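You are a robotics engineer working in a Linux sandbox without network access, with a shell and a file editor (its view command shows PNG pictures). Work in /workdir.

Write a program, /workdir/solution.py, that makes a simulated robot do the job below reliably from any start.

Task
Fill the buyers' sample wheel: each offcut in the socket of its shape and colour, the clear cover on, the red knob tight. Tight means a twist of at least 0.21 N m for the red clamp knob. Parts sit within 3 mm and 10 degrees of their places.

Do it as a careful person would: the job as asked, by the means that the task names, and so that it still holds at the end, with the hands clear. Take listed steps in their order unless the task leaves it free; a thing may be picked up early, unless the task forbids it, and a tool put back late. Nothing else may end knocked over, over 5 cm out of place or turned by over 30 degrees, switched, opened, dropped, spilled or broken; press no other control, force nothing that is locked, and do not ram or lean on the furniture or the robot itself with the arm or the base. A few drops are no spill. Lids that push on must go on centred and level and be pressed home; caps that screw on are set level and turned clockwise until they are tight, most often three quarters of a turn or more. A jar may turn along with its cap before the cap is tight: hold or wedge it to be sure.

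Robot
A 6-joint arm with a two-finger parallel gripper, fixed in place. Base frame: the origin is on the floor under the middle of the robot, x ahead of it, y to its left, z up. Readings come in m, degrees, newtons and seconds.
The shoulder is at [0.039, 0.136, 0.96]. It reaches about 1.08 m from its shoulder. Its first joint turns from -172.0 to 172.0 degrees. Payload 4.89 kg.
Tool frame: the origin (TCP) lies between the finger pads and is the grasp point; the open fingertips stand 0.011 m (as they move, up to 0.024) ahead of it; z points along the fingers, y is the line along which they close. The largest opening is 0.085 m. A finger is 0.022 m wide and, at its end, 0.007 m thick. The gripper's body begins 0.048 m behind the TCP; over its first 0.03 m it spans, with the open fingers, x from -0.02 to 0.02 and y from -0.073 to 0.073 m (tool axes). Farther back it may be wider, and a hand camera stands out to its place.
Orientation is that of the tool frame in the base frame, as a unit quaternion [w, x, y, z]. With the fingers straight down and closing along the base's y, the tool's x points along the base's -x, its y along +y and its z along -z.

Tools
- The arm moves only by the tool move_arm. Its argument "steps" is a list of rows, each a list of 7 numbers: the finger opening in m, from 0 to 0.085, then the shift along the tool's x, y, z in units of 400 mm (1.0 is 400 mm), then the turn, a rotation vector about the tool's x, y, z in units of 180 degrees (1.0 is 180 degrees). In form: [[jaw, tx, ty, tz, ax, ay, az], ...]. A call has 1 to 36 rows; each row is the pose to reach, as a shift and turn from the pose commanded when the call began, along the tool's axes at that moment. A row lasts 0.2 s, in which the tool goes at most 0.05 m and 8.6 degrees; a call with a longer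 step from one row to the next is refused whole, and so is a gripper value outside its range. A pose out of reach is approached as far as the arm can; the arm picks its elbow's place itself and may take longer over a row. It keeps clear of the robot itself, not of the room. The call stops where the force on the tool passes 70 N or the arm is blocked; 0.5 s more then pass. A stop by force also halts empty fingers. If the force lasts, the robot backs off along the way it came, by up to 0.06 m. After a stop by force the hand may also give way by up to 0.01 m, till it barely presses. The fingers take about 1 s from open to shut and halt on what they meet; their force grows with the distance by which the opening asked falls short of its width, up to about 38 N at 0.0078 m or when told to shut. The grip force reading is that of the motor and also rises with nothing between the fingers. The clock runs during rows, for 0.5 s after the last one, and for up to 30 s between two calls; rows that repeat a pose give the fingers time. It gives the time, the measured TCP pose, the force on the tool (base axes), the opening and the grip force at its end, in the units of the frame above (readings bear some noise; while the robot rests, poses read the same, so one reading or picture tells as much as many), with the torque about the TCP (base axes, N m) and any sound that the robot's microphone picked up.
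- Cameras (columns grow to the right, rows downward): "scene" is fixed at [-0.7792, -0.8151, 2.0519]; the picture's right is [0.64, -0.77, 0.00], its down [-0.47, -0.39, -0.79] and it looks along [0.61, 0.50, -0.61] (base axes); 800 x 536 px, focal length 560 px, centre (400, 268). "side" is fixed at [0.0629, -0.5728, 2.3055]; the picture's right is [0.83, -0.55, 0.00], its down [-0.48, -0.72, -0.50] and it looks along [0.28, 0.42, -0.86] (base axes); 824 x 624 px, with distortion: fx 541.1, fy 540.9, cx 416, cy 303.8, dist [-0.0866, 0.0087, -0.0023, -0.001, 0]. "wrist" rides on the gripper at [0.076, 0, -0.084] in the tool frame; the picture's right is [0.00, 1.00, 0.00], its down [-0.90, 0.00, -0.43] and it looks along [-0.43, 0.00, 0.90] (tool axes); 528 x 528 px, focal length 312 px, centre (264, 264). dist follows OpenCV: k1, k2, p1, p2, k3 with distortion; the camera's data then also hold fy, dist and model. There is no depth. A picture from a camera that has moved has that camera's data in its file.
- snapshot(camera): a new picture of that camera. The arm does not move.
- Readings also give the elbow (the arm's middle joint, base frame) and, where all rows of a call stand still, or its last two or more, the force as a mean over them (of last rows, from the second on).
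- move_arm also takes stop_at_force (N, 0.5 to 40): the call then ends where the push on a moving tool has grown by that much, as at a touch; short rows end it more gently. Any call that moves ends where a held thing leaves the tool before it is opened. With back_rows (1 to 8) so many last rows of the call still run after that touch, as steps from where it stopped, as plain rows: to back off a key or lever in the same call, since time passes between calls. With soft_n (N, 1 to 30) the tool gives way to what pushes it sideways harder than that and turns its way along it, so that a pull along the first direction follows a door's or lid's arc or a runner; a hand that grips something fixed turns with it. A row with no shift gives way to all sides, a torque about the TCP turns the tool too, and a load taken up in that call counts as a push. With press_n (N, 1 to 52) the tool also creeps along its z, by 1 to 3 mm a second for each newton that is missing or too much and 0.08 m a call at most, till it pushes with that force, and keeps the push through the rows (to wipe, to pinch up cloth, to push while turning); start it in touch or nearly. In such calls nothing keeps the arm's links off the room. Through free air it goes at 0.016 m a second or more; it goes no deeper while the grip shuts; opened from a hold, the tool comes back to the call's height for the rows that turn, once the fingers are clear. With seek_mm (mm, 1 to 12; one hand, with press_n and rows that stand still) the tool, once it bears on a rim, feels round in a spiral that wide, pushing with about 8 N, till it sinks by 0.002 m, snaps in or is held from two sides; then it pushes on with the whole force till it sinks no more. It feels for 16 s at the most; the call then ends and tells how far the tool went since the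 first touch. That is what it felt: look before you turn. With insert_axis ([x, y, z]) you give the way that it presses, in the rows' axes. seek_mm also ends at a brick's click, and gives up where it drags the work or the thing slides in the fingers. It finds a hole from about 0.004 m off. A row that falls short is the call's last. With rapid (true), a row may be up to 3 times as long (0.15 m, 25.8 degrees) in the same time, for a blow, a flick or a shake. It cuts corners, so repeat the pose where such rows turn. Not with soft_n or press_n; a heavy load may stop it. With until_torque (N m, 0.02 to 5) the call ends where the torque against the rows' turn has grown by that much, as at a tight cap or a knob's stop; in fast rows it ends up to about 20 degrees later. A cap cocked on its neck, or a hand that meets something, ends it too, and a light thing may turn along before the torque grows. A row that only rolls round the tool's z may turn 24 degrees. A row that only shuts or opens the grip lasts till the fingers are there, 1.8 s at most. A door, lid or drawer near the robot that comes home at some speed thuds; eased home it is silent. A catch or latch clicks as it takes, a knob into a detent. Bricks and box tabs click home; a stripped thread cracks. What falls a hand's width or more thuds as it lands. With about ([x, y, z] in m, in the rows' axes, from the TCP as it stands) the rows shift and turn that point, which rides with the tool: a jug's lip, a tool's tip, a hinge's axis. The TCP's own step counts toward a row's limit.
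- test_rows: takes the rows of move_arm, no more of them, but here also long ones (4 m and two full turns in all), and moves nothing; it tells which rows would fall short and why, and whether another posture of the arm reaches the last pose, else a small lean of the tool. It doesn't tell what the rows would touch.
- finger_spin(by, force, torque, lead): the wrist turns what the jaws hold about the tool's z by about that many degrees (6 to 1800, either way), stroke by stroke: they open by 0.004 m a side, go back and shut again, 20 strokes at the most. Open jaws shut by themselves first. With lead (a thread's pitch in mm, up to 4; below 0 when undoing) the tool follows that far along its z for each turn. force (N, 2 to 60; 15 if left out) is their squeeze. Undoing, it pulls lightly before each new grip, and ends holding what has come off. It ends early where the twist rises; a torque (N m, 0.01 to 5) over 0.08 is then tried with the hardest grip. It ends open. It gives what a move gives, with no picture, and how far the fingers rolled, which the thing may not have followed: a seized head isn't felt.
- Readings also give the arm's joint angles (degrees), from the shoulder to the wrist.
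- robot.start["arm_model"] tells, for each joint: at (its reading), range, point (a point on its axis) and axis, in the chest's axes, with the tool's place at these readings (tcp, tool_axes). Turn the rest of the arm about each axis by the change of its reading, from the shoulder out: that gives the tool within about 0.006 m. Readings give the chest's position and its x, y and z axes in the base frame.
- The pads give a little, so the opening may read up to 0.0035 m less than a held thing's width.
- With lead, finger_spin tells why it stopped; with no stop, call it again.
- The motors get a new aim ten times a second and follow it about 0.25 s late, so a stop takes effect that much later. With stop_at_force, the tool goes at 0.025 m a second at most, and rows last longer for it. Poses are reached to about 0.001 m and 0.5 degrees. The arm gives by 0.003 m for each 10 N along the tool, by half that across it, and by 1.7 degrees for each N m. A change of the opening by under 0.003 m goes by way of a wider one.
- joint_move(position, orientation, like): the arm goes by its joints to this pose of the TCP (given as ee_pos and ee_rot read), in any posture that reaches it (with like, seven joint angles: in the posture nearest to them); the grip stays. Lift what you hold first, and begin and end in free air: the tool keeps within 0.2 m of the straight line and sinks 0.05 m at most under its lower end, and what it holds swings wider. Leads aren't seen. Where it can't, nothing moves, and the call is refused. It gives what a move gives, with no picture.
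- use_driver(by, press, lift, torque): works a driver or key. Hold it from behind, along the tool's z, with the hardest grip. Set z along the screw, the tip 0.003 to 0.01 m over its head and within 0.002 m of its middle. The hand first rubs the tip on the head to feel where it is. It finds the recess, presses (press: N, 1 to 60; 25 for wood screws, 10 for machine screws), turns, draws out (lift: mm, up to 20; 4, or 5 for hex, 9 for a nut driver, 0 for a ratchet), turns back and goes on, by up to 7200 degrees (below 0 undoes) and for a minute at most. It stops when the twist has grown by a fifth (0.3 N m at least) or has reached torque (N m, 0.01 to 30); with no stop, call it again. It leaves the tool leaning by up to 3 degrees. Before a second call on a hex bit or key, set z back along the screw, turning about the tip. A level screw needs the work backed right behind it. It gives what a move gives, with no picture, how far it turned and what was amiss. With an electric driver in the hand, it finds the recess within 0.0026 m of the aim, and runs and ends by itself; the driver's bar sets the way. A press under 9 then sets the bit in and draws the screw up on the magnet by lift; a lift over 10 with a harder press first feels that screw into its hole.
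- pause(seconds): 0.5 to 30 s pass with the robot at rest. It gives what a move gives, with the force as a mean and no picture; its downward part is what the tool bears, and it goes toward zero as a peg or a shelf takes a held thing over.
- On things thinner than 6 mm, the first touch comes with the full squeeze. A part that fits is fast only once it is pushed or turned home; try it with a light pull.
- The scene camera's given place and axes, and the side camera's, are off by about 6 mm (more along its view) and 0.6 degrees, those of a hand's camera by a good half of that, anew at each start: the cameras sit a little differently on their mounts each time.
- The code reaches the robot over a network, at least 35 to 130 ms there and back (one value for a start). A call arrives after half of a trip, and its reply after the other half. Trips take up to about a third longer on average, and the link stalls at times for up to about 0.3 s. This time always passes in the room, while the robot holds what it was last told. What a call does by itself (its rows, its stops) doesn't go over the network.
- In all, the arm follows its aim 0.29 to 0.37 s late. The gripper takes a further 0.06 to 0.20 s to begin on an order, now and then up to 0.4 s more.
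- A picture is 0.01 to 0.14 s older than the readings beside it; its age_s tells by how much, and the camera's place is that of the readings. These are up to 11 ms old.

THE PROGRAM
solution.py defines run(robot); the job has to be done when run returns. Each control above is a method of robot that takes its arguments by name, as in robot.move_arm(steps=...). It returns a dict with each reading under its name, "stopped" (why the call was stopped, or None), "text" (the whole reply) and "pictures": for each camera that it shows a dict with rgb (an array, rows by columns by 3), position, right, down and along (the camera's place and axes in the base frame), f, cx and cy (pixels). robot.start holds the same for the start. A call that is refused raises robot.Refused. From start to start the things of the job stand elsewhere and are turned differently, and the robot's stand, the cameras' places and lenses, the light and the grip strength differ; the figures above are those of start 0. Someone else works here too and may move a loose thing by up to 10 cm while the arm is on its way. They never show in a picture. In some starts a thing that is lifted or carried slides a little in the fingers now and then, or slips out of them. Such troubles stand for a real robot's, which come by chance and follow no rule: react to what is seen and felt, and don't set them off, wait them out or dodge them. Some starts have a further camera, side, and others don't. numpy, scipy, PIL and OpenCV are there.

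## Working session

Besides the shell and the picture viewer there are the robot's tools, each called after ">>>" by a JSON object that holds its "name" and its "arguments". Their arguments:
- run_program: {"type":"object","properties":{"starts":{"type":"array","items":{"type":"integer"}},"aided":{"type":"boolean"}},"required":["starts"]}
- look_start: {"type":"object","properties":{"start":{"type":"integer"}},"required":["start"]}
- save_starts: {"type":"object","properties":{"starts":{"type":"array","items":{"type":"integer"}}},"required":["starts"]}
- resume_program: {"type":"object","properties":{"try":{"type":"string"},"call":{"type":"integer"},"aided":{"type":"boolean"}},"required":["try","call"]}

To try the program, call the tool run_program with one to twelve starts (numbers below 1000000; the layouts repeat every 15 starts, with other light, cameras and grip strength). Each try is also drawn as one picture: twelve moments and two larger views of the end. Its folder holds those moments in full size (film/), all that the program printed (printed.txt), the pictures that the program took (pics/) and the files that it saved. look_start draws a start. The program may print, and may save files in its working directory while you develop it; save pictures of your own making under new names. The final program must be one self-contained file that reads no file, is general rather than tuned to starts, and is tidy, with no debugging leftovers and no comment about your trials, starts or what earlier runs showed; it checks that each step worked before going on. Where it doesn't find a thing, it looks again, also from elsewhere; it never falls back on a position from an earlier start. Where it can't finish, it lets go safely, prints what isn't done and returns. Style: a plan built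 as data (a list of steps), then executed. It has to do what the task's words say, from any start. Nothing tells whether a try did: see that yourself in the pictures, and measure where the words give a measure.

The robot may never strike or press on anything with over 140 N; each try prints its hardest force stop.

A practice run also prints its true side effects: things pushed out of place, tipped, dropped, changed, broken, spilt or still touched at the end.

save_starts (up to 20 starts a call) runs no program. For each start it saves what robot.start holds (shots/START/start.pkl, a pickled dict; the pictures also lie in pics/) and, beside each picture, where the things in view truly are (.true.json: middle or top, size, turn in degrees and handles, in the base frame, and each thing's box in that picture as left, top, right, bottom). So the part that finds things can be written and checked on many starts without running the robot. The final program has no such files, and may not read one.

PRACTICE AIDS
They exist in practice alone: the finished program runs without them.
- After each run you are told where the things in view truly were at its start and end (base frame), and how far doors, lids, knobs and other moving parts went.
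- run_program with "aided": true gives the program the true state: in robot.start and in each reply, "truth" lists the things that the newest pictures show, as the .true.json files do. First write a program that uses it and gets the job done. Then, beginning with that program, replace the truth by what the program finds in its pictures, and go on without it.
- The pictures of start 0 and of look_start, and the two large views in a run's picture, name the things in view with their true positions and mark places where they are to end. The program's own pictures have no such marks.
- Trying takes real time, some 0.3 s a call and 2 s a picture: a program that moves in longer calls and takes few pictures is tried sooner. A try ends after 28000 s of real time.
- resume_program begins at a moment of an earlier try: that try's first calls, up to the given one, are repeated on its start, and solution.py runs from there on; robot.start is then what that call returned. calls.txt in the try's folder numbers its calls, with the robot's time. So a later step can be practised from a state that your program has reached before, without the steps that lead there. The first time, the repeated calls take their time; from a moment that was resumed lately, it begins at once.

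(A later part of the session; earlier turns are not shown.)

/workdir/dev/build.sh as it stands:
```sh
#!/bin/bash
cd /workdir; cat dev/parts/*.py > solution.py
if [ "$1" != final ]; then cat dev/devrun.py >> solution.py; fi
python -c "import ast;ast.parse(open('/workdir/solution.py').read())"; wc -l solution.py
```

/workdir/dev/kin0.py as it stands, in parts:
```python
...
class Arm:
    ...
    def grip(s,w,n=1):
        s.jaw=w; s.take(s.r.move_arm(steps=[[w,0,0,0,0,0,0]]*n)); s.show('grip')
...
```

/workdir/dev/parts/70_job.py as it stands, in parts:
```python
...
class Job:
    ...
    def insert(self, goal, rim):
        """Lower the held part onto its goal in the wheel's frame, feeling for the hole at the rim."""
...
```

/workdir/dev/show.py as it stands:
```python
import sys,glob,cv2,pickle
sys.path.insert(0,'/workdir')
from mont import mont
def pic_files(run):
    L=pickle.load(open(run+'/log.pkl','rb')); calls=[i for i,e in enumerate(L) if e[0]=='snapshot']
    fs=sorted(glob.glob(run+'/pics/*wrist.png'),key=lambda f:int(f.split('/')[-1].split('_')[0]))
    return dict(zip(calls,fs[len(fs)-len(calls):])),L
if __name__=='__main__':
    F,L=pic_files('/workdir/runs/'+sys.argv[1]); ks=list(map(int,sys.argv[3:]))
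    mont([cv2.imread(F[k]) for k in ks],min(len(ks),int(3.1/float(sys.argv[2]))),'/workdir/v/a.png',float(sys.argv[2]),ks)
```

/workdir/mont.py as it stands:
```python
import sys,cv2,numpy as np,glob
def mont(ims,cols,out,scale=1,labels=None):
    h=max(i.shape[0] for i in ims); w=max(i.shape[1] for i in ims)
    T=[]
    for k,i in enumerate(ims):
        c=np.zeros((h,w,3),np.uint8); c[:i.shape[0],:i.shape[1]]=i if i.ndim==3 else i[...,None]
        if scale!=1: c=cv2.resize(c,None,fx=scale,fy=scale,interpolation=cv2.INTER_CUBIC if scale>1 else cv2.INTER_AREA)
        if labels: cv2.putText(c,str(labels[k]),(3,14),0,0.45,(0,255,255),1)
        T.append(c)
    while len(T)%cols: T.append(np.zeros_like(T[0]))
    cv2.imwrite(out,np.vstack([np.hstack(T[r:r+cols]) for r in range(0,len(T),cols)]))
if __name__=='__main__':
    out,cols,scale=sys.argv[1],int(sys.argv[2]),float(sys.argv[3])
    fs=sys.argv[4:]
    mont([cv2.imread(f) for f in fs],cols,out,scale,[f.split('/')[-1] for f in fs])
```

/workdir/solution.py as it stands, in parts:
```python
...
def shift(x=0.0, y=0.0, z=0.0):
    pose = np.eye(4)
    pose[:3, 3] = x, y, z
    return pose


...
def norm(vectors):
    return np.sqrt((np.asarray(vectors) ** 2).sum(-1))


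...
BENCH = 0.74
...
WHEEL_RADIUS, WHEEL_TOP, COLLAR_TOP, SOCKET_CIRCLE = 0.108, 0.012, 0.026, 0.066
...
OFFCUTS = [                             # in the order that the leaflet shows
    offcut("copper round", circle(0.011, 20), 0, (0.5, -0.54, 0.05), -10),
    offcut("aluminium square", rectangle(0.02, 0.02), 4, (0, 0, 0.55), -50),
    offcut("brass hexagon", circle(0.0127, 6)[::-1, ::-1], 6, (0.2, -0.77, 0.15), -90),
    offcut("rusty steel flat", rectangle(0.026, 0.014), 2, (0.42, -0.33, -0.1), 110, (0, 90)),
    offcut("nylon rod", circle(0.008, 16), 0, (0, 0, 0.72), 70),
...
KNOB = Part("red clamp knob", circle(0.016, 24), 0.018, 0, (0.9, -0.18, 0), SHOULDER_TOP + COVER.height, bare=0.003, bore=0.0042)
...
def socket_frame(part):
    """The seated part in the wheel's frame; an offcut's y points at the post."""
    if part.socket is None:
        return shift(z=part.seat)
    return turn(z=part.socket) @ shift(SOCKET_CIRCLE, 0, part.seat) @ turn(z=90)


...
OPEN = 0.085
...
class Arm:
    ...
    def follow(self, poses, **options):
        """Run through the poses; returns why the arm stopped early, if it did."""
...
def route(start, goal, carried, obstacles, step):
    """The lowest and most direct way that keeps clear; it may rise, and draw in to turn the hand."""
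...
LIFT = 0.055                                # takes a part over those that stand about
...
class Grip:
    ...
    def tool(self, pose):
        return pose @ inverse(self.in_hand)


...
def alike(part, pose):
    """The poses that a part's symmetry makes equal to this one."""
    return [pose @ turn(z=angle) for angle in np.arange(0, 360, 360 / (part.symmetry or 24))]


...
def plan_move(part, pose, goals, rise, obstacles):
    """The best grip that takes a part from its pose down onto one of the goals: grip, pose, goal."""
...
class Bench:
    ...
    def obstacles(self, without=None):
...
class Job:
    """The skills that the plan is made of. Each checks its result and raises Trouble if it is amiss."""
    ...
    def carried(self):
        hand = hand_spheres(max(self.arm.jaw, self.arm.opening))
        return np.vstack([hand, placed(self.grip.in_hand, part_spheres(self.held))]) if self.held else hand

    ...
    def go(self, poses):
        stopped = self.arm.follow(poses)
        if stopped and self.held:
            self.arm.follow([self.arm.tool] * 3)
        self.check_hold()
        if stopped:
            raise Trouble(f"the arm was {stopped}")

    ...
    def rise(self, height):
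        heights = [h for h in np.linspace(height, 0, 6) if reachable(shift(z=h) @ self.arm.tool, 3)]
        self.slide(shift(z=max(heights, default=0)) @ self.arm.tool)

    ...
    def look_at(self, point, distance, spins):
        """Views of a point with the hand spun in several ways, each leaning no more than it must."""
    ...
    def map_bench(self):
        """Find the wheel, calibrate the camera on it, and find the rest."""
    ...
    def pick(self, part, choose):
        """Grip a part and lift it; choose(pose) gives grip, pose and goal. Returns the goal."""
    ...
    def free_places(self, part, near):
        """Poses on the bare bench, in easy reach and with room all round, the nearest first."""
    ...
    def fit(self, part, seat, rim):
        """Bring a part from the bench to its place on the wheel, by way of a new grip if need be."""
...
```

```bash
cd /workdir; tail -22 runs/010_start31/trace.txt | cut -c1-250; echo; tail -14 runs/010_start37/trace.txt | cut -c1-250
```

```text
fit_standing sup 0.86 d [ 0.3 -0.1 -1.2] [ 927.5 -328.4  777.8] yaw 25.4 tilt 0.0 TRUE [0.928, -0.329, 0.772] yaw 25.0 tilt 0
plan_move lead half round cost 0
  #147 move_arm 14  t 236.6 [0.692, -0.029, 0.859] F [0.2, -0.1, 0.0] w 0.0248 0.0 
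  #148 snapshot
sightings lead hal 1.04 [690. -28.]
  #149 move_arm 1  t 238.1 [0.6909, -0.0289, 0.8235] F [-0.1, -0.7, 0.2] w 0.0248 0.2 
  #150 snapshot
sightings lead hal 1.03 [690. -29.]
  #151 move_arm 1  t 239.5 [0.6909, -0.0289, 0.8213] F [-0.6, 0.0, 0.1] w 0.0248 0.0 
  #152 move_arm 9 {'stop_at_force': 4} t 242.1 [0.6889, -0.0284, 0.7806] F [-0.3, -0.3, 0.5] w 0.0248 0.1 
  #153 snapshot
fit_standing sup 0.96 d [ 0.3 -0.4  0. ] [690.3 -29.3 760. ] yaw -73.0 tilt 0.0 TRUE [0.69, -0.028, 0.76] yaw -75.0 tilt 0
  #154 move_arm 1  t 243.2 [0.691, -0.0296, 0.7805] F [-0.3, -1.1, 0.7] w 0.0248 0.2 
  #155 move_arm 1  t 244.7 [0.691, -0.0296, 0.7805] F [0.0, -0.7, 0.3] w 0.014 32.3 mean force: [0.0, 0.16, 0.04]
  #156 snapshot
fit_held sup 0.96 d [-0. -0.  0.] rv[0.  0.  0.7] [690.6 -29.1 760. ] yaw -72.2 tilt 0.1 TRUE [0.691, -0.028, 0.76] yaw -73.0 tilt 0
  #157 move_arm 3  t 246.2 [0.6916, -0.0297, 0.8357] F [-0.7, -0.2, 0.2] w 0.0003 1.2 
PRINT the lead half round in its socket: the lead half round left the fingers
  #158 move_arm 2  t 247.2 [0.6911, -0.0296, 0.8382] F [-0.6, 0.3, 0.4] w 0.0003 26.2 stopped in row 2: the held thing left the tool; the commanded pose is now the measured one
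PRINT stopping: the arm was stopped in row 2: the held thing left the tool; the commanded pose is now the measured one
PRINT not done: the lead half round in its socket; the bakelite oval in its socket; the zinc triangle in its socket; the clear cover on; the red knob on the stud; the red knob tight
PRINT cpu 32 calls 159

  #171 move_arm 8 {'stop_at_force': 4} t 239.8 [0.7018, 0.0797, 0.7851] F [-0.8, -0.3, -0.5] w 0.0283 0.1 
  #172 snapshot
fit_standing sup 0.84 d [ 0.8 -0.7 -0. ] [703.3  79.4 763.9] yaw -43.7 tilt 0.0 TRUE [0.702, 0.08, 0.764] yaw 138.0 tilt 0
  #173 move_arm 1  t 240.9 [0.7028, 0.0793, 0.7854] F [0.2, 0.5, 0.4] w 0.0283 0.0 
  #174 move_arm 1  t 242.5 [0.7037, 0.0792, 0.7854] F [-0.7, -0.2, -0.1] w 0.0167 41.6 mean force: [-0.28, -0.1, 0.0]
  #175 snapshot
fit_held sup 0.66 d [0.3 0.1 0. ] rv[ 0.  -0.  -1.1] [703.9  79.4 763.9] yaw -44.7 tilt 0.2 TRUE [0.703, 0.08, 0.764] yaw 137.0 tilt 0
  #176 move_arm 3  t 244.0 [0.7023, 0.0785, 0.8413] F [-0.3, 0.3, -0.7] w 0.0167 41.8 
  #177 move_arm 11  t 247.0 [0.7597, -0.1797, 0.8468] F [-1.6, 1.2, 0.4] w 0.0075 0.9 
PRINT the bakelite oval in its socket: the bakelite oval left the fingers
  #178 move_arm 1  t 248.1 [0.76, -0.1795, 0.8498] F [-0.2, -0.1, -0.9] w 0.0 32.4 stopped in row 1: the held thing left the tool; the commanded pose is now the measured one
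PRINT stopping: the arm was stopped in row 1: the held thing left the tool; the commanded pose is now the measured one
PRINT not done: the bakelite oval in its socket; the zinc triangle in its socket; the clear cover on; the red knob on the stud; the red knob tight
PRINT cpu 33 calls 179
```

```bash
cd /workdir; grep -B22 "PRINT the" runs/010_start33/trace.txt runs/010_start36/trace.txt -h | grep -v "snapshot\|fit_wheel" | cut -c1-260
```

```text
fit_standing sup 0.77 d [ 0.5 -0.2 -0. ] [667.1  64.2 764. ] yaw -13.2 tilt 0.0 TRUE [0.663, 0.06, 0.764] yaw 107.0 tilt 0
  #192 move_arm 1  t 250.6 [0.6674, 0.0648, 0.7844] F [-0.6, -0.7, -0.3] w 0.0333 0.1 
  #193 move_arm 1  t 251.9 [0.6667, 0.0641, 0.7843] F [0.4, -0.3, 0.6] w 0.0231 31.5 mean force: [-0.06, 0.01, 0.09]
fit_held sup 0.68 d [0.  0.1 0. ] rv[-0.   0.1 -0.2] [667.1  64.4 764. ] yaw -13.2 tilt 0.2 TRUE [0.663, 0.06, 0.764] yaw 107.0 tilt 0
  #195 move_arm 3  t 253.3 [0.6676, 0.0655, 0.8396] F [0.5, 0.0, -1.0] w 0.0231 31.7 
  #196 move_arm 12  t 256.5 [0.7379, -0.213, 0.846] F [-0.6, 0.1, -0.8] w 0.0231 32.1 
fit_held sup 0.30 d [-0. -0.  0.] rv[-0.  0.  0.] [ 738.1 -212.4  825.7] yaw -89.0 tilt 0.2 TRUE [0.733, -0.21, 0.822] yaw 31.0 tilt 0
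  #198 move_arm 2  t 257.7 [0.7369, -0.2144, 0.812] F [1.0, -0.4, -1.3] w 0.0231 31.5 
fit_held sup 0.25 d [0. 0. 0.] rv[ 0. -0. -0.] [ 737.  -213.8  791.6] yaw -89.1 tilt 0.1 TRUE [0.732, -0.212, 0.788] yaw 31.0 tilt 0
  #200 move_arm 1  t 258.8 [0.7382, -0.2127, 0.8097] F [-0.1, -0.2, -0.7] w 0.0231 31.8 
  #201 move_arm 5 {'stop_at_force': 6} t 260.5 [0.7375, -0.2128, 0.796] F [-0.1, -1.0, 0.8] w 0.0231 31.7 stopped in row 5: the force on the tool changed by as much as was asked; the commanded pose now lies on the row's line, as far along as the tool got
  #202 move_arm 5 {'press_n': 10, 'seek_mm': 4} t 266.4 [0.7357, -0.213, 0.7964] F [1.7, -1.1, 1.4] w 0.0231 32.7 mean force: [-1.02, 0.1, 6.52] / the tool went since the first touch: [-0.002, -0.0002, 0.0002] / stopped in row 5: it sank and bears again, or is
  #203 move_arm 2 {'stop_at_force': 6} t 267.6 [0.7357, -0.213, 0.7964] F [-0.2, 0.0, 1.2] w 0.0231 31.9 stopped in row 2: the force on the tool changed by as much as was asked; the commanded pose now lies on the row's line, as far along as the tool got
  #204 move_arm 5 {'press_n': 10, 'seek_mm': 4} t 284.9 [0.7373, -0.2132, 0.796] F [-3.8, 1.8, 11.4] w 0.0231 31.9 mean force: [0.12, -0.02, 6.46] / the tool went since the first touch: [0.0015, -0.0004, -0.0002]
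  #205 move_arm 2 {'stop_at_force': 6} t 286.1 [0.7378, -0.2133, 0.7961] F [0.1, 0.2, 1.5] w 0.0231 32.2 stopped in row 2: the force on the tool changed by as much as was asked; the commanded pose now lies on the row's line, as far along as the tool got
  #206 move_arm 5 {'press_n': 10, 'seek_mm': 4} t 293.3 [0.7368, -0.214, 0.7964] F [0.8, 2.0, 0.6] w 0.0231 31.9 mean force: [-1.55, -0.26, 6.69] / the tool went since the first touch: [-0.0014, -0.001, 0.0001] / stopped in row 5: it sank and bears again, or i
  #207 move_arm 3  t 294.7 [0.736, -0.2135, 0.8511] F [0.4, 0.2, -1.0] w 0.0231 31.2 
PRINT the zinc triangle in its socket: the zinc triangle stopped 4 mm short of its seat
--
fit_standing sup 0.59 d [ 0.9 -0.5  0. ] [642.2 -74.7 764. ] yaw -9.7 tilt 0.0 TRUE [0.642, -0.074, 0.764] yaw 168.0 tilt 0
  #52 move_arm 1  t 89.6 [0.6423, -0.0742, 0.7846] F [1.1, -0.4, -0.1] w 0.0308 0.1 
  #53 move_arm 1  t 91.1 [0.6423, -0.0741, 0.7845] F [-0.1, -0.5, 0.7] w 0.02 41.8 mean force: [-0.14, 0.09, 0.15]
fit_held sup 0.49 d [ 0.6 -0.   0.1] rv[0.  0.  0.4] [643.  -74.7 764.1] yaw -9.5 tilt 0.3 TRUE [0.642, -0.074, 0.764] yaw 171.0 tilt 0
  #55 move_arm 3  t 92.5 [0.6424, -0.0739, 0.8404] F [0.1, 0.1, -0.3] w 0.0196 41.7 
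  #56 move_arm 11  t 95.5 [0.6785, -0.3372, 0.8468] F [0.1, -0.5, -0.1] w 0.0196 41.4 
fit_held sup 0.32 d [-0.  0.  0.] rv[ 0.  0. -0.] [ 679.4 -338.3  826.5] yaw -48.7 tilt 0.5 TRUE [0.679, -0.337, 0.806] yaw 131.0 tilt 8
  #58 move_arm 2  t 96.8 [0.6788, -0.3369, 0.8133] F [-3.0, -0.6, 6.5] w 0.0196 42.0 
fit_held sup 0.29 d [-0.  0. -0.] rv[-0. -0.  0.] [ 679.5 -338.3  792.9] yaw -49.1 tilt 0.5 TRUE [0.678, -0.337, 0.773] yaw 131.0 tilt 6
  #60 move_arm 1  t 97.8 [0.6789, -0.3371, 0.8129] F [0.3, -1.2, 13.8] w 0.0196 41.9 
  #61 move_arm 5 {'stop_at_force': 6} t 98.9 [0.6794, -0.3381, 0.8122] F [2.5, -2.2, -0.5] w 0.0196 41.9 stopped in row 3: the force on the tool changed by as much as was asked; the commanded pose now lies on the row's line, as far along as the tool got
  #62 move_arm 5 {'press_n': 10, 'seek_mm': 4} t 116.2 [0.6793, -0.3403, 0.8113] F [4.3, 2.7, 5.4] w 0.0196 42.2 mean force: [0.35, -1.36, 7.12] / the tool went since the first touch: [0.0001, -0.0025, -0.001]
  #63 move_arm 5 {'stop_at_force': 6} t 117.2 [0.679, -0.3401, 0.8113] F [3.9, 0.9, 1.3] w 0.0196 41.8 stopped in row 2: the force on the tool changed by as much as was asked; the commanded pose now lies on the row's line, as far along as the tool got
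  #64 move_arm 5 {'press_n': 10, 'seek_mm': 4} t 134.5 [0.68, -0.3399, 0.8105] F [9.8, -2.8, 5.3] w 0.0196 41.3 mean force: [1.4, -0.06, 6.98] / the tool went since the first touch: [0.0007, 0.0001, -0.0007]
  #65 move_arm 5 {'stop_at_force': 6} t 135.6 [0.6802, -0.34, 0.8105] F [0.8, -0.1, 1.3] w 0.0196 42.0 stopped in row 3: the force on the tool changed by as much as was asked; the commanded pose now lies on the row's line, as far along as the tool got
  #66 move_arm 5 {'press_n': 10, 'seek_mm': 4} t 152.9 [0.68, -0.3409, 0.81] F [2.5, 3.9, 8.5] w 0.0196 41.9 mean force: [0.14, -0.01, 7.01] / the tool went since the first touch: [-0.0002, -0.0009, -0.0003]
  #67 move_arm 3  t 154.2 [0.6791, -0.3414, 0.8616] F [1.0, -0.7, -0.1] w 0.0196 41.9 
PRINT the aluminium square in its socket: the aluminium square stopped 18 mm short of its seat
--
fit_standing sup 0.55 d [ 0.2 -1.6  0. ] [938.9 -42.8 760. ] yaw -83.6 tilt 0.0 TRUE [0.939, -0.042, 0.76] yaw -85.0 tilt 0
  #201 move_arm 1  t 301.2 [0.9386, -0.0397, 0.7832] F [-0.3, -0.1, -0.7] w 0.0281 0.2 
  #202 move_arm 1  t 302.7 [0.9386, -0.0397, 0.7832] F [0.1, 0.5, 0.0] w 0.0168 42.1 mean force: [-0.1, 0.0, -0.02]
fit_held sup 0.46 d [ 0. -0.  0.] rv[-0.  -0.   0.1] [939.2 -42.8 760. ] yaw -83.3 tilt 0.1 TRUE [0.939, -0.042, 0.76] yaw -86.0 tilt 0
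  #204 move_arm 3  t 304.0 [0.9384, -0.0407, 0.8378] F [0.1, -0.5, 0.1] w 0.0168 41.8 
  #205 move_arm 18  t 308.4 [0.7135, -0.231, 0.8505] F [0.1, 0.3, -0.8] w 0.0166 41.8 
fit_held sup 0.50 d [-0. -0. -0.] rv[-0. -0.  0.] [ 715.9 -230.9  827.4] yaw 10.8 tilt 0.2 TRUE [0.716, -0.231, 0.825] yaw 11.0 tilt 0
  #207 move_arm 2  t 309.6 [0.713, -0.2319, 0.8132] F [-0.3, -1.2, -0.4] w 0.0166 42.1 
fit_held sup 0.50 d [-0.1 -0.  -0. ] rv[0. 0. 0.] [ 715.3 -231.2  790.4] yaw 11.3 tilt 0.3 TRUE [0.715, -0.231, 0.788] yaw 11.0 tilt 0
  #209 move_arm 1  t 310.5 [0.7133, -0.2303, 0.8123] F [0.3, 0.2, 0.3] w 0.0166 41.6 
  #210 move_arm 5 {'stop_at_force': 6} t 312.2 [0.7133, -0.2308, 0.7977] F [-0.2, 0.4, 0.5] w 0.0166 41.8 stopped in row 5: the force on the tool changed by as much as was asked; the commanded pose now lies on the row's line, as far along as the tool got
  #211 move_arm 5 {'press_n': 10, 'seek_mm': 4} t 318.6 [0.7141, -0.2291, 0.7979] F [-0.3, -2.0, 0.2] w 0.0166 42.3 mean force: [-0.15, 1.16, 7.56] / the tool went since the first touch: [0.0009, 0.0015, 0.0002] / stopped in row 5: it sank and bears again, or 
  #212 move_arm 2 {'stop_at_force': 6} t 319.7 [0.7141, -0.2291, 0.7979] F [-0.1, 0.6, 0.9] w 0.0166 41.9 stopped in row 2: the force on the tool changed by as much as was asked; the commanded pose now lies on the row's line, as far along as the tool got
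  #213 move_arm 5 {'press_n': 10, 'seek_mm': 4} t 325.0 [0.7123, -0.23, 0.7979] F [2.1, 0.6, 0.3] w 0.0166 42.2 mean force: [-0.86, -0.2, 7.57] / the tool went since the first touch: [-0.0015, -0.0009, 0.0001] / stopped in row 5: it sank and bears again, or is
  #214 move_arm 2 {'stop_at_force': 6} t 326.1 [0.7123, -0.23, 0.7979] F [1.1, 1.0, -0.2] w 0.0166 41.9 stopped in row 2: the force on the tool changed by as much as was asked; the commanded pose now lies on the row's line, as far along as the tool got
  #215 move_arm 5 {'press_n': 10, 'seek_mm': 4} t 343.4 [0.7132, -0.2308, 0.7979] F [6.7, -1.7, 3.7] w 0.0166 41.5 mean force: [-0.24, 0.51, 7.32] / the tool went since the first touch: [0.0007, -0.0008, 0.0]
  #216 move_arm 3  t 344.7 [0.7109, -0.2299, 0.8513] F [0.1, 0.4, 0.0] w 0.0166 41.6 
PRINT the bakelite oval in its socket: the bakelite oval stopped 3 mm short of its seat
```

```bash
cd /workdir; python - <<'E'
import sys; sys.path.insert(0,'dev')
from show import *
ims=[];lab=[]
for run,ks in (('010_start33',(194,197)),('010_start36',(51,54,57,59,203,206)),('010_start37',(175,))):
    F,L=pic_files('runs/'+run)
    for k in ks: ims.append(cv2.imread(F[k])[190:430,144:384]); lab.append(run[-2:]+' %d'%k)
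mont(ims,5,'v/a.png',1.4,lab)
E
grep -h "fit_mount" runs/010*/trace.txt runs/009*/trace.txt; cat runs/010_start31/calls.txt | tail -3; ls runs/010_start31/film
```

```text
fit_mount sup 0.99 mount [ 1.6  0.6 -0.4] rv[-0.2  0.3 -0. ] wheel [ 898.9 -270.7  740. ] rv[ -0.   -0.  -93.3]
fit_mount sup 0.99 mount [ 0.5 -3.4  0.4] rv[0.1 0.  0. ] wheel [ 785.7 -268.4  740. ] rv[  0.    0.  -89.7]
fit_mount sup 0.99 mount [ 3.4  3.1 -4.8] rv[-0.2 -0.2 -0. ] wheel [ 702.7 -269.8  740. ] rv[  0.    0.  -88.9]
fit_mount sup 0.99 mount [-0.9 -0.   1.4] rv[-0.1  0.1  0.1] wheel [ 787.3 -273.3  740. ] rv[ -0.   -0.  -90.7]
fit_mount sup 0.99 mount [ 2.7  0.4 -1.8] rv[-0.2  0.2  0. ] wheel [ 667.9 -270.8  740. ] rv[ 0.   0.  -5.4]
fit_mount sup 0.99 mount [-0.5  3.8 -0.9] rv[-0.3  0.2  0.2] wheel [ 728.1 -295.2  740. ] rv[  0.    0.  -88.9]
fit_mount sup 0.99 mount [1.7 1.4 2.8] rv[0.4 0.2 0. ] wheel [ 770.5 -245.1  740. ] rv[ -0.  -0. -90.]
fit_mount sup 0.99 mount [ 0.3  0.2 -4.5] rv[ 0.1 -0.3 -0. ] wheel [ 859.2 -336.8  740. ] rv[  0.    0.  -81.9]
156 244.8 s snapshot
157 246.2 s move_arm
158 247.2 s move_arm
00_0s.png
01_17s.png
02_37s.png
03_67s.png
04_97s.png
05_110s.png
06_134s.png
07_149s.png
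08_166s.png
09_186s.png
10_226s.png
11_247s.png
```

View /workdir/v/a.png

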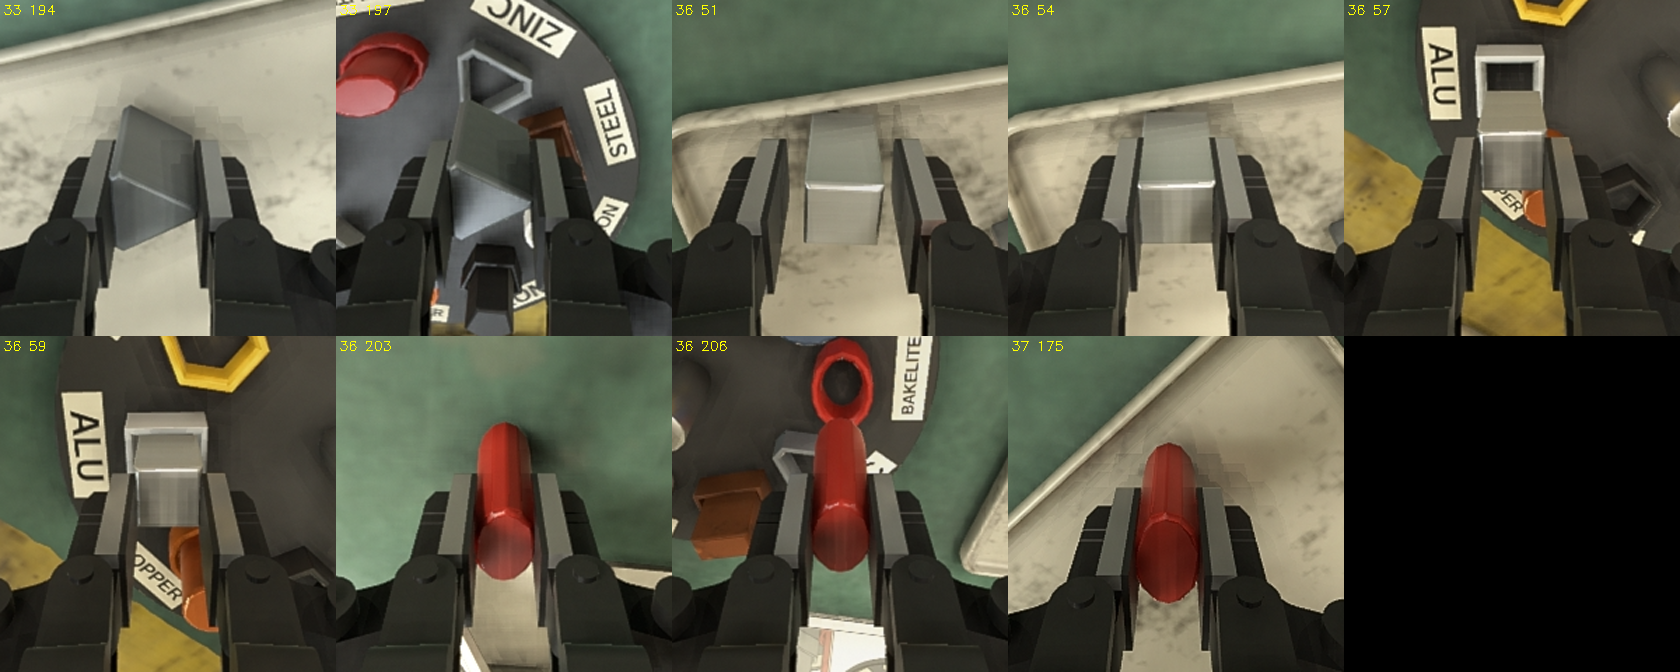

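```bash
cd /workdir
cat > dev/exp_drop.py <<'E'

def _run(robot):
    rng=np.random.default_rng(int(robot.start['ft_force'][0]*10+robot.start['ee_pos'][0]*1e4+robot.start['pictures']['wrist']['f']*100))
    job=Job(robot); job.map_bench(); b=job.bench; D=[]
    n=rng.integers(2,7); order=list(rng.permutation(9))
    for k in order[:n]:
        p=OFFCUTS[k]
        try: job.fit(p,p.seat,COLLAR_TOP)
        except Trouble as e: print(e); job.held=None; job.arm.follow([job.arm.tool]*8); job.rise(0.04)
    for j,p in enumerate([OFFCUTS[k] for k in order[n:]]+[KNOB]):
      try:
        choose=lambda pose: plan_move(p,pose,alike(p,b.wheel@socket_frame(p)),LIFT,b.obstacles(p)) or plan_move(p,pose,next(job.free_places(p,pose)),LIFT,b.obstacles(p))
        goal=job.pick(p,choose)
        end=job.grip.tool(shift(z=LIFT)@goal) if p is not KNOB else job.grip.tool(shift(z=0.03)@goal)
        poses=route(job.arm.tool,end,job.carried(),b.obstacles(),0.025)
        m=len(poses) if j==0 else max(1,len(poses)-rng.integers(0,4)) if j==1 else rng.integers(1,max(2,len(poses)-3))
        job.go(poses[:m]); last=job.arm.tool@job.grip.in_hand
        job.held=None; job.arm.jaw=OPEN; job.arm.follow([shift(*rng.normal(0,0.006,2))@job.arm.tool]*3)
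        c0=len(robot.log); job.rise(0.02)
        job.look_at(np.r_[last[:2,3],BENCH+0.015],0.26,(-165,-90,0,90))
        D.append(dict(part=p.name,last=last,calls=[i for i in range(c0,len(robot.log)) if robot.log[i][0]=='snapshot'],mount=job.arm.mount,wheel=b.wheel,trays=b.trays,leaflets=b.leaflets,spots=b.bare_spots,
            loose={q.name:P for q,P in b.loose.items()},fitted={q.name:P for q,P in b.fitted.items()},truth=[t for nme,t in robot.truth.items() if nme.startswith(p.name)][0]))
        t=D[-1]['truth']; print(p.name[:8],t['centre'],'tilt',t['tilt'],'d %.0f'%(1e3*norm(np.array(t['centre'][:2])-last[:2,3])),'r %.0f'%(1e3*norm(np.array(t['centre'][:2])-b.wheel[:2,3])))
      except Trouble as e: print(e); job.held=None; job.arm.follow([job.arm.tool]*8); job.rise(0.04)
    _pk.dump(D,open('drops.pkl','wb'))
E
dev/build.sh; cat dev/exp_drop.py >> solution.py
```

```text
1270 solution.py
```

>>> {"name": "run_program", "arguments": {"starts": [38,39,40,41,42,43,44,45], "aided": true}}

```text
start 38: the program ran to its end; ended at 351 s after 236 calls; force stops 0; side effects: none; picture: runs/011_start38/film.png
truly, at the start (base frame, m): sample wheel middle [0.845, -0.413, 0.786], turned -99.0 degrees; brass hexagon middle [0.771, -0.147, 0.764], turned -169.0 degrees; aluminium square middle [0.871, 0.069, 0.76], turned -29.0 degrees; copper round middle [0.693, -0.374, 0.76], turned 66.0 degrees; cast iron pentagon middle [0.58, -0.058, 0.76], turned -83.0 degrees; nylon rod middle [0.901, -0.26, 0.76], turned 75.0 degrees; rusty steel flat middle [0.801, -0.225, 0.764], turned -180.0 degrees; zinc triangle middle [0.645, -0.181, 0.76], turned 103.0 degrees; bakelite oval middle [0.981, -0.069, 0.76], turned 78.0 degrees; lead half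 round middle [0.771, -0.028, 0.764], turned -88.0 degrees; clear cover disc middle [0.831, -0.647, 0.756], turned -89.0 degrees; red clamp knob middle [0.596, -0.837, 0.749], turned 43.0 degrees
truly, at the end (base frame, m): sample wheel middle [0.845, -0.413, 0.786], turned -99.0 degrees; brass hexagon middle [0.805, -0.255, 0.751], turned -93.0 degrees; aluminium square middle [0.789, -0.446, 0.772], turned -59.0 degrees; copper round middle [0.824, -0.475, 0.772], turned 77.0 degrees; cast iron pentagon middle [0.87, -0.401, 0.762], turned -174.0 degrees; nylon rod middle [0.903, -0.444, 0.772], turned 74.0 degrees; rusty steel flat middle [0.875, -0.259, 0.753], turned 35.0 degrees; zinc triangle middle [0.85, -0.325, 0.772], turned 125.0 degrees; bakelite oval middle [0.844, -0.346, 0.772], turned 3.0 degrees; lead half round middle [0.802, -0.364, 0.772], turned -139.0 degrees; clear cover disc middle [0.831, -0.647, 0.756], turned -89.0 degrees; red clamp knob middle [0.723, -0.595, 0.757], turned 106.0 degrees; cover tray middle [0.817, -0.673, 0.746], turned -89.0 degrees; sample wheel leaflet middle [1.118, -0.375, 0.873], turned -91.0 degrees
cast iro [0.87, -0.401, 0.762] tilt 90 d 74 r 28
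zinc tri [0.826, -0.318, 0.772] tilt 0 d 1 r 97
rusty st [0.875, -0.259, 0.753] tilt 90 d 43 r 157
brass he [0.805, -0.255, 0.751] tilt 90 d 62 r 163
red clam [0.723, -0.595, 0.757] tilt 19 d 24 r 219
cpu 41 calls 237

start 39: the program ran to its end; ended at 404 s after 245 calls; force stops 0; side effects: none; picture: runs/011_start39/film.png
truly, at the start (base frame, m): sample wheel middle [0.788, -0.399, 0.786], turned 7.0 degrees; brass hexagon middle [0.82, -0.1, 0.764], turned 54.0 degrees; aluminium square middle [1.025, -0.02, 0.76], turned -10.0 degrees; copper round middle [0.782, -0.157, 0.764], turned 170.0 degrees; cast iron pentagon middle [0.626, -0.114, 0.76], turned -155.0 degrees; nylon rod middle [0.717, -0.017, 0.764], turned -62.0 degrees; rusty steel flat middle [0.621, 0.035, 0.76], turned 151.0 degrees; zinc triangle middle [0.915, -0.242, 0.76], turned 120.0 degrees; bakelite oval middle [0.972, -0.104, 0.76], turned -109.0 degrees; lead half round middle [0.553, -0.315, 0.76], turned 123.0 degrees; clear cover disc middle [0.806, -0.66, 0.756], turned -92.0 degrees; red clamp knob middle [0.612, -0.637, 0.749], turned 131.0 degrees
truly, at the end (base frame, m): sample wheel middle [0.788, -0.399, 0.786], turned 7.0 degrees; brass hexagon middle [0.687, -0.259, 0.751], turned 81.0 degrees; aluminium square middle [0.836, -0.444, 0.772], turned -41.0 degrees; copper round middle [0.767, -0.383, 0.763], turned 122.0 degrees; cast iron pentagon middle [0.755, -0.271, 0.75], turned -166.0 degrees; nylon rod middle [0.802, -0.335, 0.772], turned -68.0 degrees; rusty steel flat middle [0.71, -0.198, 0.751], turned -132.0 degrees; zinc triangle middle [0.785, -0.28, 0.754], turned -138.0 degrees; bakelite oval middle [0.725, -0.419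, 0.772], turned -73.0 degrees; lead half round middle [0.781, -0.501, 0.759], turned -131.0 degrees; clear cover disc middle [0.806, -0.66, 0.756], turned -92.0 degrees; red clamp knob middle [0.676, -0.529, 0.749], turned 144.0 degrees; cover tray middle [0.791, -0.685, 0.746], turned -92.0 degrees; sample wheel leaflet middle [1.055, -0.359, 0.873], turned -93.0 degrees; offcut tray middle [0.78, -0.12, 0.746], turned -90.0 degrees
the nylon rod is not seen in its place
lead hal [0.781, -0.501, 0.759] tilt 90 d 54 r 102
copper r [0.767, -0.383, 0.763] tilt 90 d 78 r 27
zinc tri [0.782, -0.282, 0.754] tilt 65 d 45 r 118
cast iro [0.754, -0.273, 0.75] tilt 90 d 42 r 131
rusty st [0.71, -0.198, 0.751] tilt 90 d 35 r 216
brass he [0.687, -0.259, 0.751] tilt 90 d 92 r 173
red clam [0.676, -0.529, 0.749] tilt 0 d 73 r 171
cpu 44 calls 246

start 40: the program ran to its end; ended at 495 s after 278 calls; force stops 0; side effects: none; picture: runs/011_start40/film.png
truly, at the start (base frame, m): sample wheel middle [0.73, -0.294, 0.786], turned 103.0 degrees; brass hexagon middle [0.541, -0.24, 0.76], turned 138.0 degrees; aluminium square middle [0.715, -0.062, 0.764], turned 98.0 degrees; copper round middle [0.484, -0.003, 0.76], turned 95.0 degrees; cast iron pentagon middle [0.921, -0.043, 0.76], turned -59.0 degrees; nylon rod middle [0.95, 0.017, 0.76], turned -155.0 degrees; rusty steel flat middle [0.745, 0.176, 0.76], turned 0.0 degrees; zinc triangle middle [0.555, -0.122, 0.76], turned 71.0 degrees; bakelite oval middle [0.56, 0.105, 0.76], turned -87.0 degrees; lead half round middle [0.668, 0.076, 0.764], turned 123.0 degrees; clear cover disc middle [0.737, -0.539, 0.756], turned -87.0 degrees; red clamp knob middle [0.538, -0.684, 0.749], turned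 -175.0 degrees
truly, at the end (base frame, m): sample wheel middle [0.73, -0.294, 0.786], turned 103.0 degrees; brass hexagon middle [0.835, -0.189, 0.751], turned -130.0 degrees; aluminium square middle [0.741, -0.152, 0.76], turned 76.0 degrees; copper round middle [0.471, -0.249, 0.751], turned 43.0 degrees; cast iron pentagon middle [0.63, -0.287, 0.764], turned 15.0 degrees; nylon rod middle [0.806, -0.16, 0.748], turned -41.0 degrees; rusty steel flat middle [0.724, 0.032, 0.764], turned -16.0 degrees; zinc triangle middle [0.711, -0.355, 0.772], turned -17.0 degrees; bakelite oval middle [0.697, -0.298, 0.76], turned 6.0 degrees; lead half round middle [0.667, 0.021, 0.751], turned 141.0 degrees; clear cover disc middle [0.737, -0.539, 0.756], turned -87.0 degrees; red clamp knob middle [0.51, -0.258, 0.749], turned -45.0 degrees; cover tray middle [0.724, -0.566, 0.746], turned -87.0 degrees; sample wheel leaflet middle [0.976, -0.305, 0.873], turned -90.0 degrees
the bakelite oval stopped 3 mm short of its seat
brass he [0.835, -0.189, 0.751] tilt 90 d 99 r 149
cast iro [0.63, -0.287, 0.764] tilt 90 d 70 r 99
rusty st [0.724, 0.032, 0.764] tilt 0 d 1 r 326
copper r [0.471, -0.249, 0.751] tilt 90 d 188 r 262
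nylon ro [0.806, -0.16, 0.748] tilt 90 d 45 r 155
lead hal [0.667, 0.021, 0.751] tilt 90 d 33 r 321
aluminiu [0.741, -0.152, 0.76] tilt 0 d 1 r 142
red clam [0.51, -0.258, 0.749] tilt 0 d 226 r 222
cpu 65 calls 279

start 41: the program ran to its end; ended at 389 s after 240 calls; force stops 0; side effects: none; picture: runs/011_start41/film.png
truly, at the start (base frame, m): sample wheel middle [0.818, -0.368, 0.786], turned 96.0 degrees; brass hexagon middle [0.645, -0.433, 0.76], turned 33.0 degrees; aluminium square middle [0.743, -0.209, 0.76], turned 133.0 degrees; copper round middle [0.66, 0.01, 0.76], turned -59.0 degrees; cast iron pentagon middle [0.903, -0.152, 0.764], turned 133.0 degrees; nylon rod middle [1.025, -0.055, 0.76], turned -98.0 degrees; rusty steel flat middle [0.978, 0.071, 0.76], turned 167.0 degrees; zinc triangle middle [0.811, 0.084, 0.76], turned -150.0 degrees; lead half round middle [0.786, 0.001, 0.764], turned -178.0 degrees; clear cover disc middle [0.844, -0.599, 0.756], turned -90.0 degrees; red clamp knob middle [0.573, -0.533, 0.749], turned -68.0 degrees
truly, at the end (base frame, m): sample wheel middle [0.818, -0.368, 0.786], turned 96.0 degrees; brass hexagon middle [0.882, -0.372, 0.777], turned 36.0 degrees; aluminium square middle [0.813, -0.222, 0.75], turned -111.0 degrees; copper round middle [0.823, -0.302, 0.772], turned -72.0 degrees; cast iron pentagon middle [0.779, -0.315, 0.772], turned 142.0 degrees; nylon rod middle [0.755, -0.352, 0.772], turned 26.0 degrees; zinc triangle middle [0.776, -0.178, 0.756], turned 173.0 degrees; bakelite oval middle [0.843, -0.364, 0.76], turned -3.0 degrees; lead half round middle [0.873, -0.404, 0.772], turned 56.0 degrees; clear cover disc middle [0.844, -0.599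, 0.756], turned -90.0 degrees; red clamp knob middle [0.735, -0.423, 0.761], turned -61.0 degrees; cover tray middle [0.83, -0.625, 0.746], turned -90.0 degrees; sample wheel leaflet middle [1.081, -0.348, 0.873], turned -95.0 degrees; offcut tray middle [0.819, -0.077, 0.746], turned -89.0 degrees
brass he [0.882, -0.372, 0.777] tilt 90 d 11 r 63
aluminiu [0.813, -0.222, 0.75] tilt 90 d 89 r 147
bakelite [0.843, -0.364, 0.76] tilt 90 d 44 r 25
zinc tri [0.776, -0.178, 0.756] tilt 77 d 23 r 196
rusty st [0.924, 0.055, 0.753] tilt 90 d 41 r 437
red clam [0.735, -0.423, 0.761] tilt 0 d 3 r 100
cpu 43 calls 241

start 42: the program ran to its end; ended at 369 s after 240 calls; force stops 0; side effects: none; picture: runs/011_start42/film.png
truly, at the start (base frame, m): sample wheel middle [0.787, -0.452, 0.786], turned -90.0 degrees; brass hexagon middle [0.58, -0.315, 0.76], turned -96.0 degrees; aluminium square middle [0.931, -0.197, 0.76], turned -24.0 degrees; copper round middle [0.847, -0.175, 0.764], turned -87.0 degrees; cast iron pentagon middle [0.597, -0.229, 0.76], turned -179.0 degrees; nylon rod middle [0.853, -0.232, 0.764], turned 7.0 degrees; rusty steel flat middle [0.711, 0.021, 0.76], turned -59.0 degrees; zinc triangle middle [0.584, -0.139, 0.76], turned 49.0 degrees; bakelite oval middle [0.788, -0.187, 0.764], turned 47.0 degrees; lead half round middle [0.634, -0.338, 0.76], turned 44.0 degrees; clear cover disc middle [0.767, -0.74, 0.756], turned 27.0 degrees; red clamp knob middle [0.899, -0.596, 0.749], turned 8.0 degrees
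truly, at the end (base frame, m): sample wheel middle [0.787, -0.452, 0.786], turned -90.0 degrees; brass hexagon middle [0.721, -0.452, 0.772], turned -149.0 degrees; aluminium square middle [0.737, -0.494, 0.772], turned -50.0 degrees; copper round middle [0.776, -0.516, 0.772], turned -110.0 degrees; cast iron pentagon middle [0.807, -0.481, 0.772], turned 108.0 degrees; rusty steel flat middle [0.752, -0.12, 0.764], turned -58.0 degrees; zinc triangle middle [0.818, -0.393, 0.772], turned 31.0 degrees; bakelite oval middle [0.76, -0.337, 0.755], turned -2.0 degrees; lead half round middle [0.738, -0.41, 0.772], turned -130.0 degrees; clear cover disc middle [0.767, -0.74, 0.756], turned 27.0 degrees; red clamp knob middle [0.822, -0.607, 0.749], turned -91.0 degrees; sample wheel leaflet middle [1.046, -0.471, 0.873], turned -91.0 degrees; cover tray middle [0.784, -0.749, 0.746], turned -90.0 degrees; offcut tray middle [0.78, -0.17, 0.746], turned -90.0 degrees
cast iro [0.807, -0.481, 0.772] tilt 180 d 30 r 36
bakelite [0.76, -0.337, 0.755] tilt 113 d 19 r 117
rusty st [0.752, -0.12, 0.764] tilt 0 d 3 r 333
red clam [0.822, -0.607, 0.749] tilt 0 d 77 r 160
cpu 41 calls 241

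start 43: the program ran to its end; ended at 350 s after 226 calls; force stops 0; side effects: none; picture: runs/011_start43/film.png
truly, at the start (base frame, m): sample wheel middle [0.54, -0.337, 0.786], turned -98.0 degrees; brass hexagon middle [0.734, -0.161, 0.764], turned -111.0 degrees; aluminium square middle [0.472, -0.04, 0.76], turned -120.0 degrees; copper round middle [0.561, 0.04, 0.76], turned 39.0 degrees; cast iron pentagon middle [0.783, -0.433, 0.76], turned -51.0 degrees; nylon rod middle [0.773, -0.149, 0.764], turned -158.0 degrees; rusty steel flat middle [0.982, -0.077, 0.76], turned -50.0 degrees; zinc triangle middle [0.539, -0.136, 0.76], turned 41.0 degrees; bakelite oval middle [0.668, -0.027, 0.764], turned -135.0 degrees; lead half round middle [0.641, 0.122, 0.76], turned 140.0 degrees; clear cover disc middle [0.751, -0.595, 0.756], turned -89.0 degrees; red clamp knob middle [0.6, -0.554, 0.749], turned 154.0 degrees; offcut tray middle [0.73, -0.07, 0.746], turned -90.0 degrees
truly, at the end (base frame, m): sample wheel middle [0.54, -0.337, 0.786], turned -98.0 degrees; brass hexagon middle [0.606, -0.216, 0.751], turned 167.0 degrees; aluminium square middle [0.485, -0.371, 0.772], turned -148.0 degrees; copper round middle [0.52, -0.399, 0.772], turned 7.0 degrees; cast iron pentagon middle [0.784, -0.43, 0.76], turned -52.0 degrees; nylon rod middle [0.599, -0.367, 0.772], turned 162.0 degrees; rusty steel flat middle [0.634, -0.43, 0.747], turned 179.0 degrees; zinc triangle middle [0.58, -0.281, 0.772], turned 24.0 degrees; bakelite oval middle [0.661, -0.051, 0.764], turned -133.0 degrees; lead half round middle [0.497, -0.288, 0.772], turned -138.0 degrees; clear cover disc middle [0.751, -0.595, 0.756], turned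 -89.0 degrees; red clamp knob middle [0.561, -0.463, 0.749], turned 130.0 degrees; cover tray middle [0.737, -0.621, 0.746], turned -89.0 degrees
rusty st [0.634, -0.43, 0.747] tilt 90 d 113 r 132
the cast iron pentagon left the fingers
brass he [0.606, -0.216, 0.751] tilt 90 d 38 r 137
bakelite [0.661, -0.051, 0.764] tilt 0 d 6 r 310
red clam [0.561, -0.463, 0.749] tilt 0 d 15 r 128
cpu 41 calls 227

start 44: the program ran to its end; ended at 361 s after 227 calls; force stops 0; side effects: none; picture: runs/011_start44/film.png
truly, at the start (base frame, m): sample wheel middle [0.58, -0.309, 0.786], turned -6.0 degrees; brass hexagon middle [0.633, -0.114, 0.76], turned -138.0 degrees; aluminium square middle [1.039, -0.015, 0.76], turned -85.0 degrees; copper round middle [0.916, -0.028, 0.76], turned 53.0 degrees; cast iron pentagon middle [0.795, -0.375, 0.76], turned -73.0 degrees; nylon rod middle [0.684, -0.063, 0.764], turned -161.0 degrees; rusty steel flat middle [0.893, -0.343, 0.76], turned -111.0 degrees; zinc triangle middle [0.69, 0.011, 0.764], turned -65.0 degrees; bakelite oval middle [0.804, 0.152, 0.76], turned -100.0 degrees; lead half round middle [0.823, -0.309, 0.76], turned -176.0 degrees; clear cover disc middle [0.794, -0.549, 0.756], turned -90.0 degrees; red clamp knob middle [0.74, -0.771, 0.749], turned -28.0 degrees
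truly, at the end (base frame, m): sample wheel middle [0.58, -0.309, 0.786], turned -6.0 degrees; brass hexagon middle [0.562, -0.321, 0.763], turned -140.0 degrees; aluminium square middle [1.039, -0.015, 0.76], turned -85.0 degrees; copper round middle [0.643, -0.327, 0.772], turned 24.0 degrees; cast iron pentagon middle [0.669, -0.218, 0.75], turned 42.0 degrees; nylon rod middle [0.609, -0.25, 0.772], turned 174.0 degrees; rusty steel flat middle [0.73, -0.292, 0.76], turned -55.0 degrees; zinc triangle middle [0.529, -0.272, 0.772], turned -124.0 degrees; bakelite oval middle [0.515, -0.314, 0.772], turned 95.0 degrees; lead half round middle [0.534, -0.354, 0.772], turned -45.0 degrees; clear cover disc middle [0.794, -0.549, 0.756], turned -90.0 degrees; red clamp knob middle [0.727, -0.706, 0.756], turned 32.0 degrees; cover tray middle [0.78, -0.575, 0.746], turned -90.0 degrees
there is no room to grip the aluminium square
cast iro [0.669, -0.218, 0.75] tilt 90 d 75 r 128
brass he [0.562, -0.321, 0.763] tilt 90 d 46 r 21
rusty st [0.73, -0.292, 0.76] tilt 0 d 8 r 151
red clam [0.727, -0.706, 0.756] tilt 149 d 36 r 422
cpu 40 calls 228

start 45: the program ran to its end; ended at 404 s after 243 calls; force stops 0; side effects: none; picture: runs/011_start45/film.png
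truly, at the start (base frame, m): sample wheel middle [0.859, -0.336, 0.786], turned -82.0 degrees; brass hexagon middle [0.841, 0.005, 0.764], turned -147.0 degrees; aluminium square middle [0.765, -0.095, 0.764], turned -158.0 degrees; copper round middle [0.655, -0.149, 0.76], turned -42.0 degrees; cast iron pentagon middle [0.963, -0.164, 0.76], turned -77.0 degrees; nylon rod middle [0.85, -0.162, 0.764], turned 145.0 degrees; rusty steel flat middle [0.918, -0.051, 0.764], turned -65.0 degrees; zinc triangle middle [0.562, -0.155, 0.76], turned 1.0 degrees; bakelite oval middle [1.02, 0.015, 0.76], turned 114.0 degrees; lead half round middle [0.79, 0.035, 0.764], turned 15.0 degrees; clear cover disc middle [0.851, -0.65, 0.756], turned -20.0 degrees; red clamp knob middle [0.684, -0.501, 0.749], turned -59.0 degrees
truly, at the end (base frame, m): sample wheel middle [0.859, -0.336, 0.786], turned -82.0 degrees; brass hexagon middle [0.688, -0.356, 0.751], turned 92.0 degrees; aluminium square middle [0.816, -0.386, 0.772], turned 139.0 degrees; copper round middle [0.857, -0.402, 0.772], turned -44.0 degrees; cast iron pentagon middle [0.902, -0.389, 0.772], turned -106.0 degrees; nylon rod middle [0.87, -0.218, 0.748], turned 97.0 degrees; rusty steel flat middle [0.955, -0.228, 0.747], turned 72.0 degrees; zinc triangle middle [0.854, -0.305, 0.772], turned -156.0 degrees; bakelite oval middle [0.838, -0.274, 0.772], turned -165.0 degrees; lead half round middle [0.792, -0.03, 0.751], turned 3.0 degrees; clear cover disc middle [0.851, -0.65, 0.756], turned -20.0 degrees; red clamp knob middle [0.679, -0.497, 0.749], turned -51.0 degrees; cover tray middle [0.846, -0.654, 0.746], turned -86.0 degrees; sample wheel leaflet middle [1.093, -0.361, 0.873], turned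 -90.0 degrees
zinc tri [0.854, -0.305, 0.772] tilt 180 d 46 r 31
brass he [0.688, -0.356, 0.751] tilt 90 d 127 r 174
rusty st [0.955, -0.228, 0.747] tilt 90 d 54 r 143
nylon ro [0.87, -0.218, 0.748] tilt 90 d 24 r 118
lead hal [0.792, -0.03, 0.751] tilt 90 d 30 r 313
red clam [0.679, -0.497, 0.749] tilt 0 d 9 r 243
cpu 42 calls 244
```

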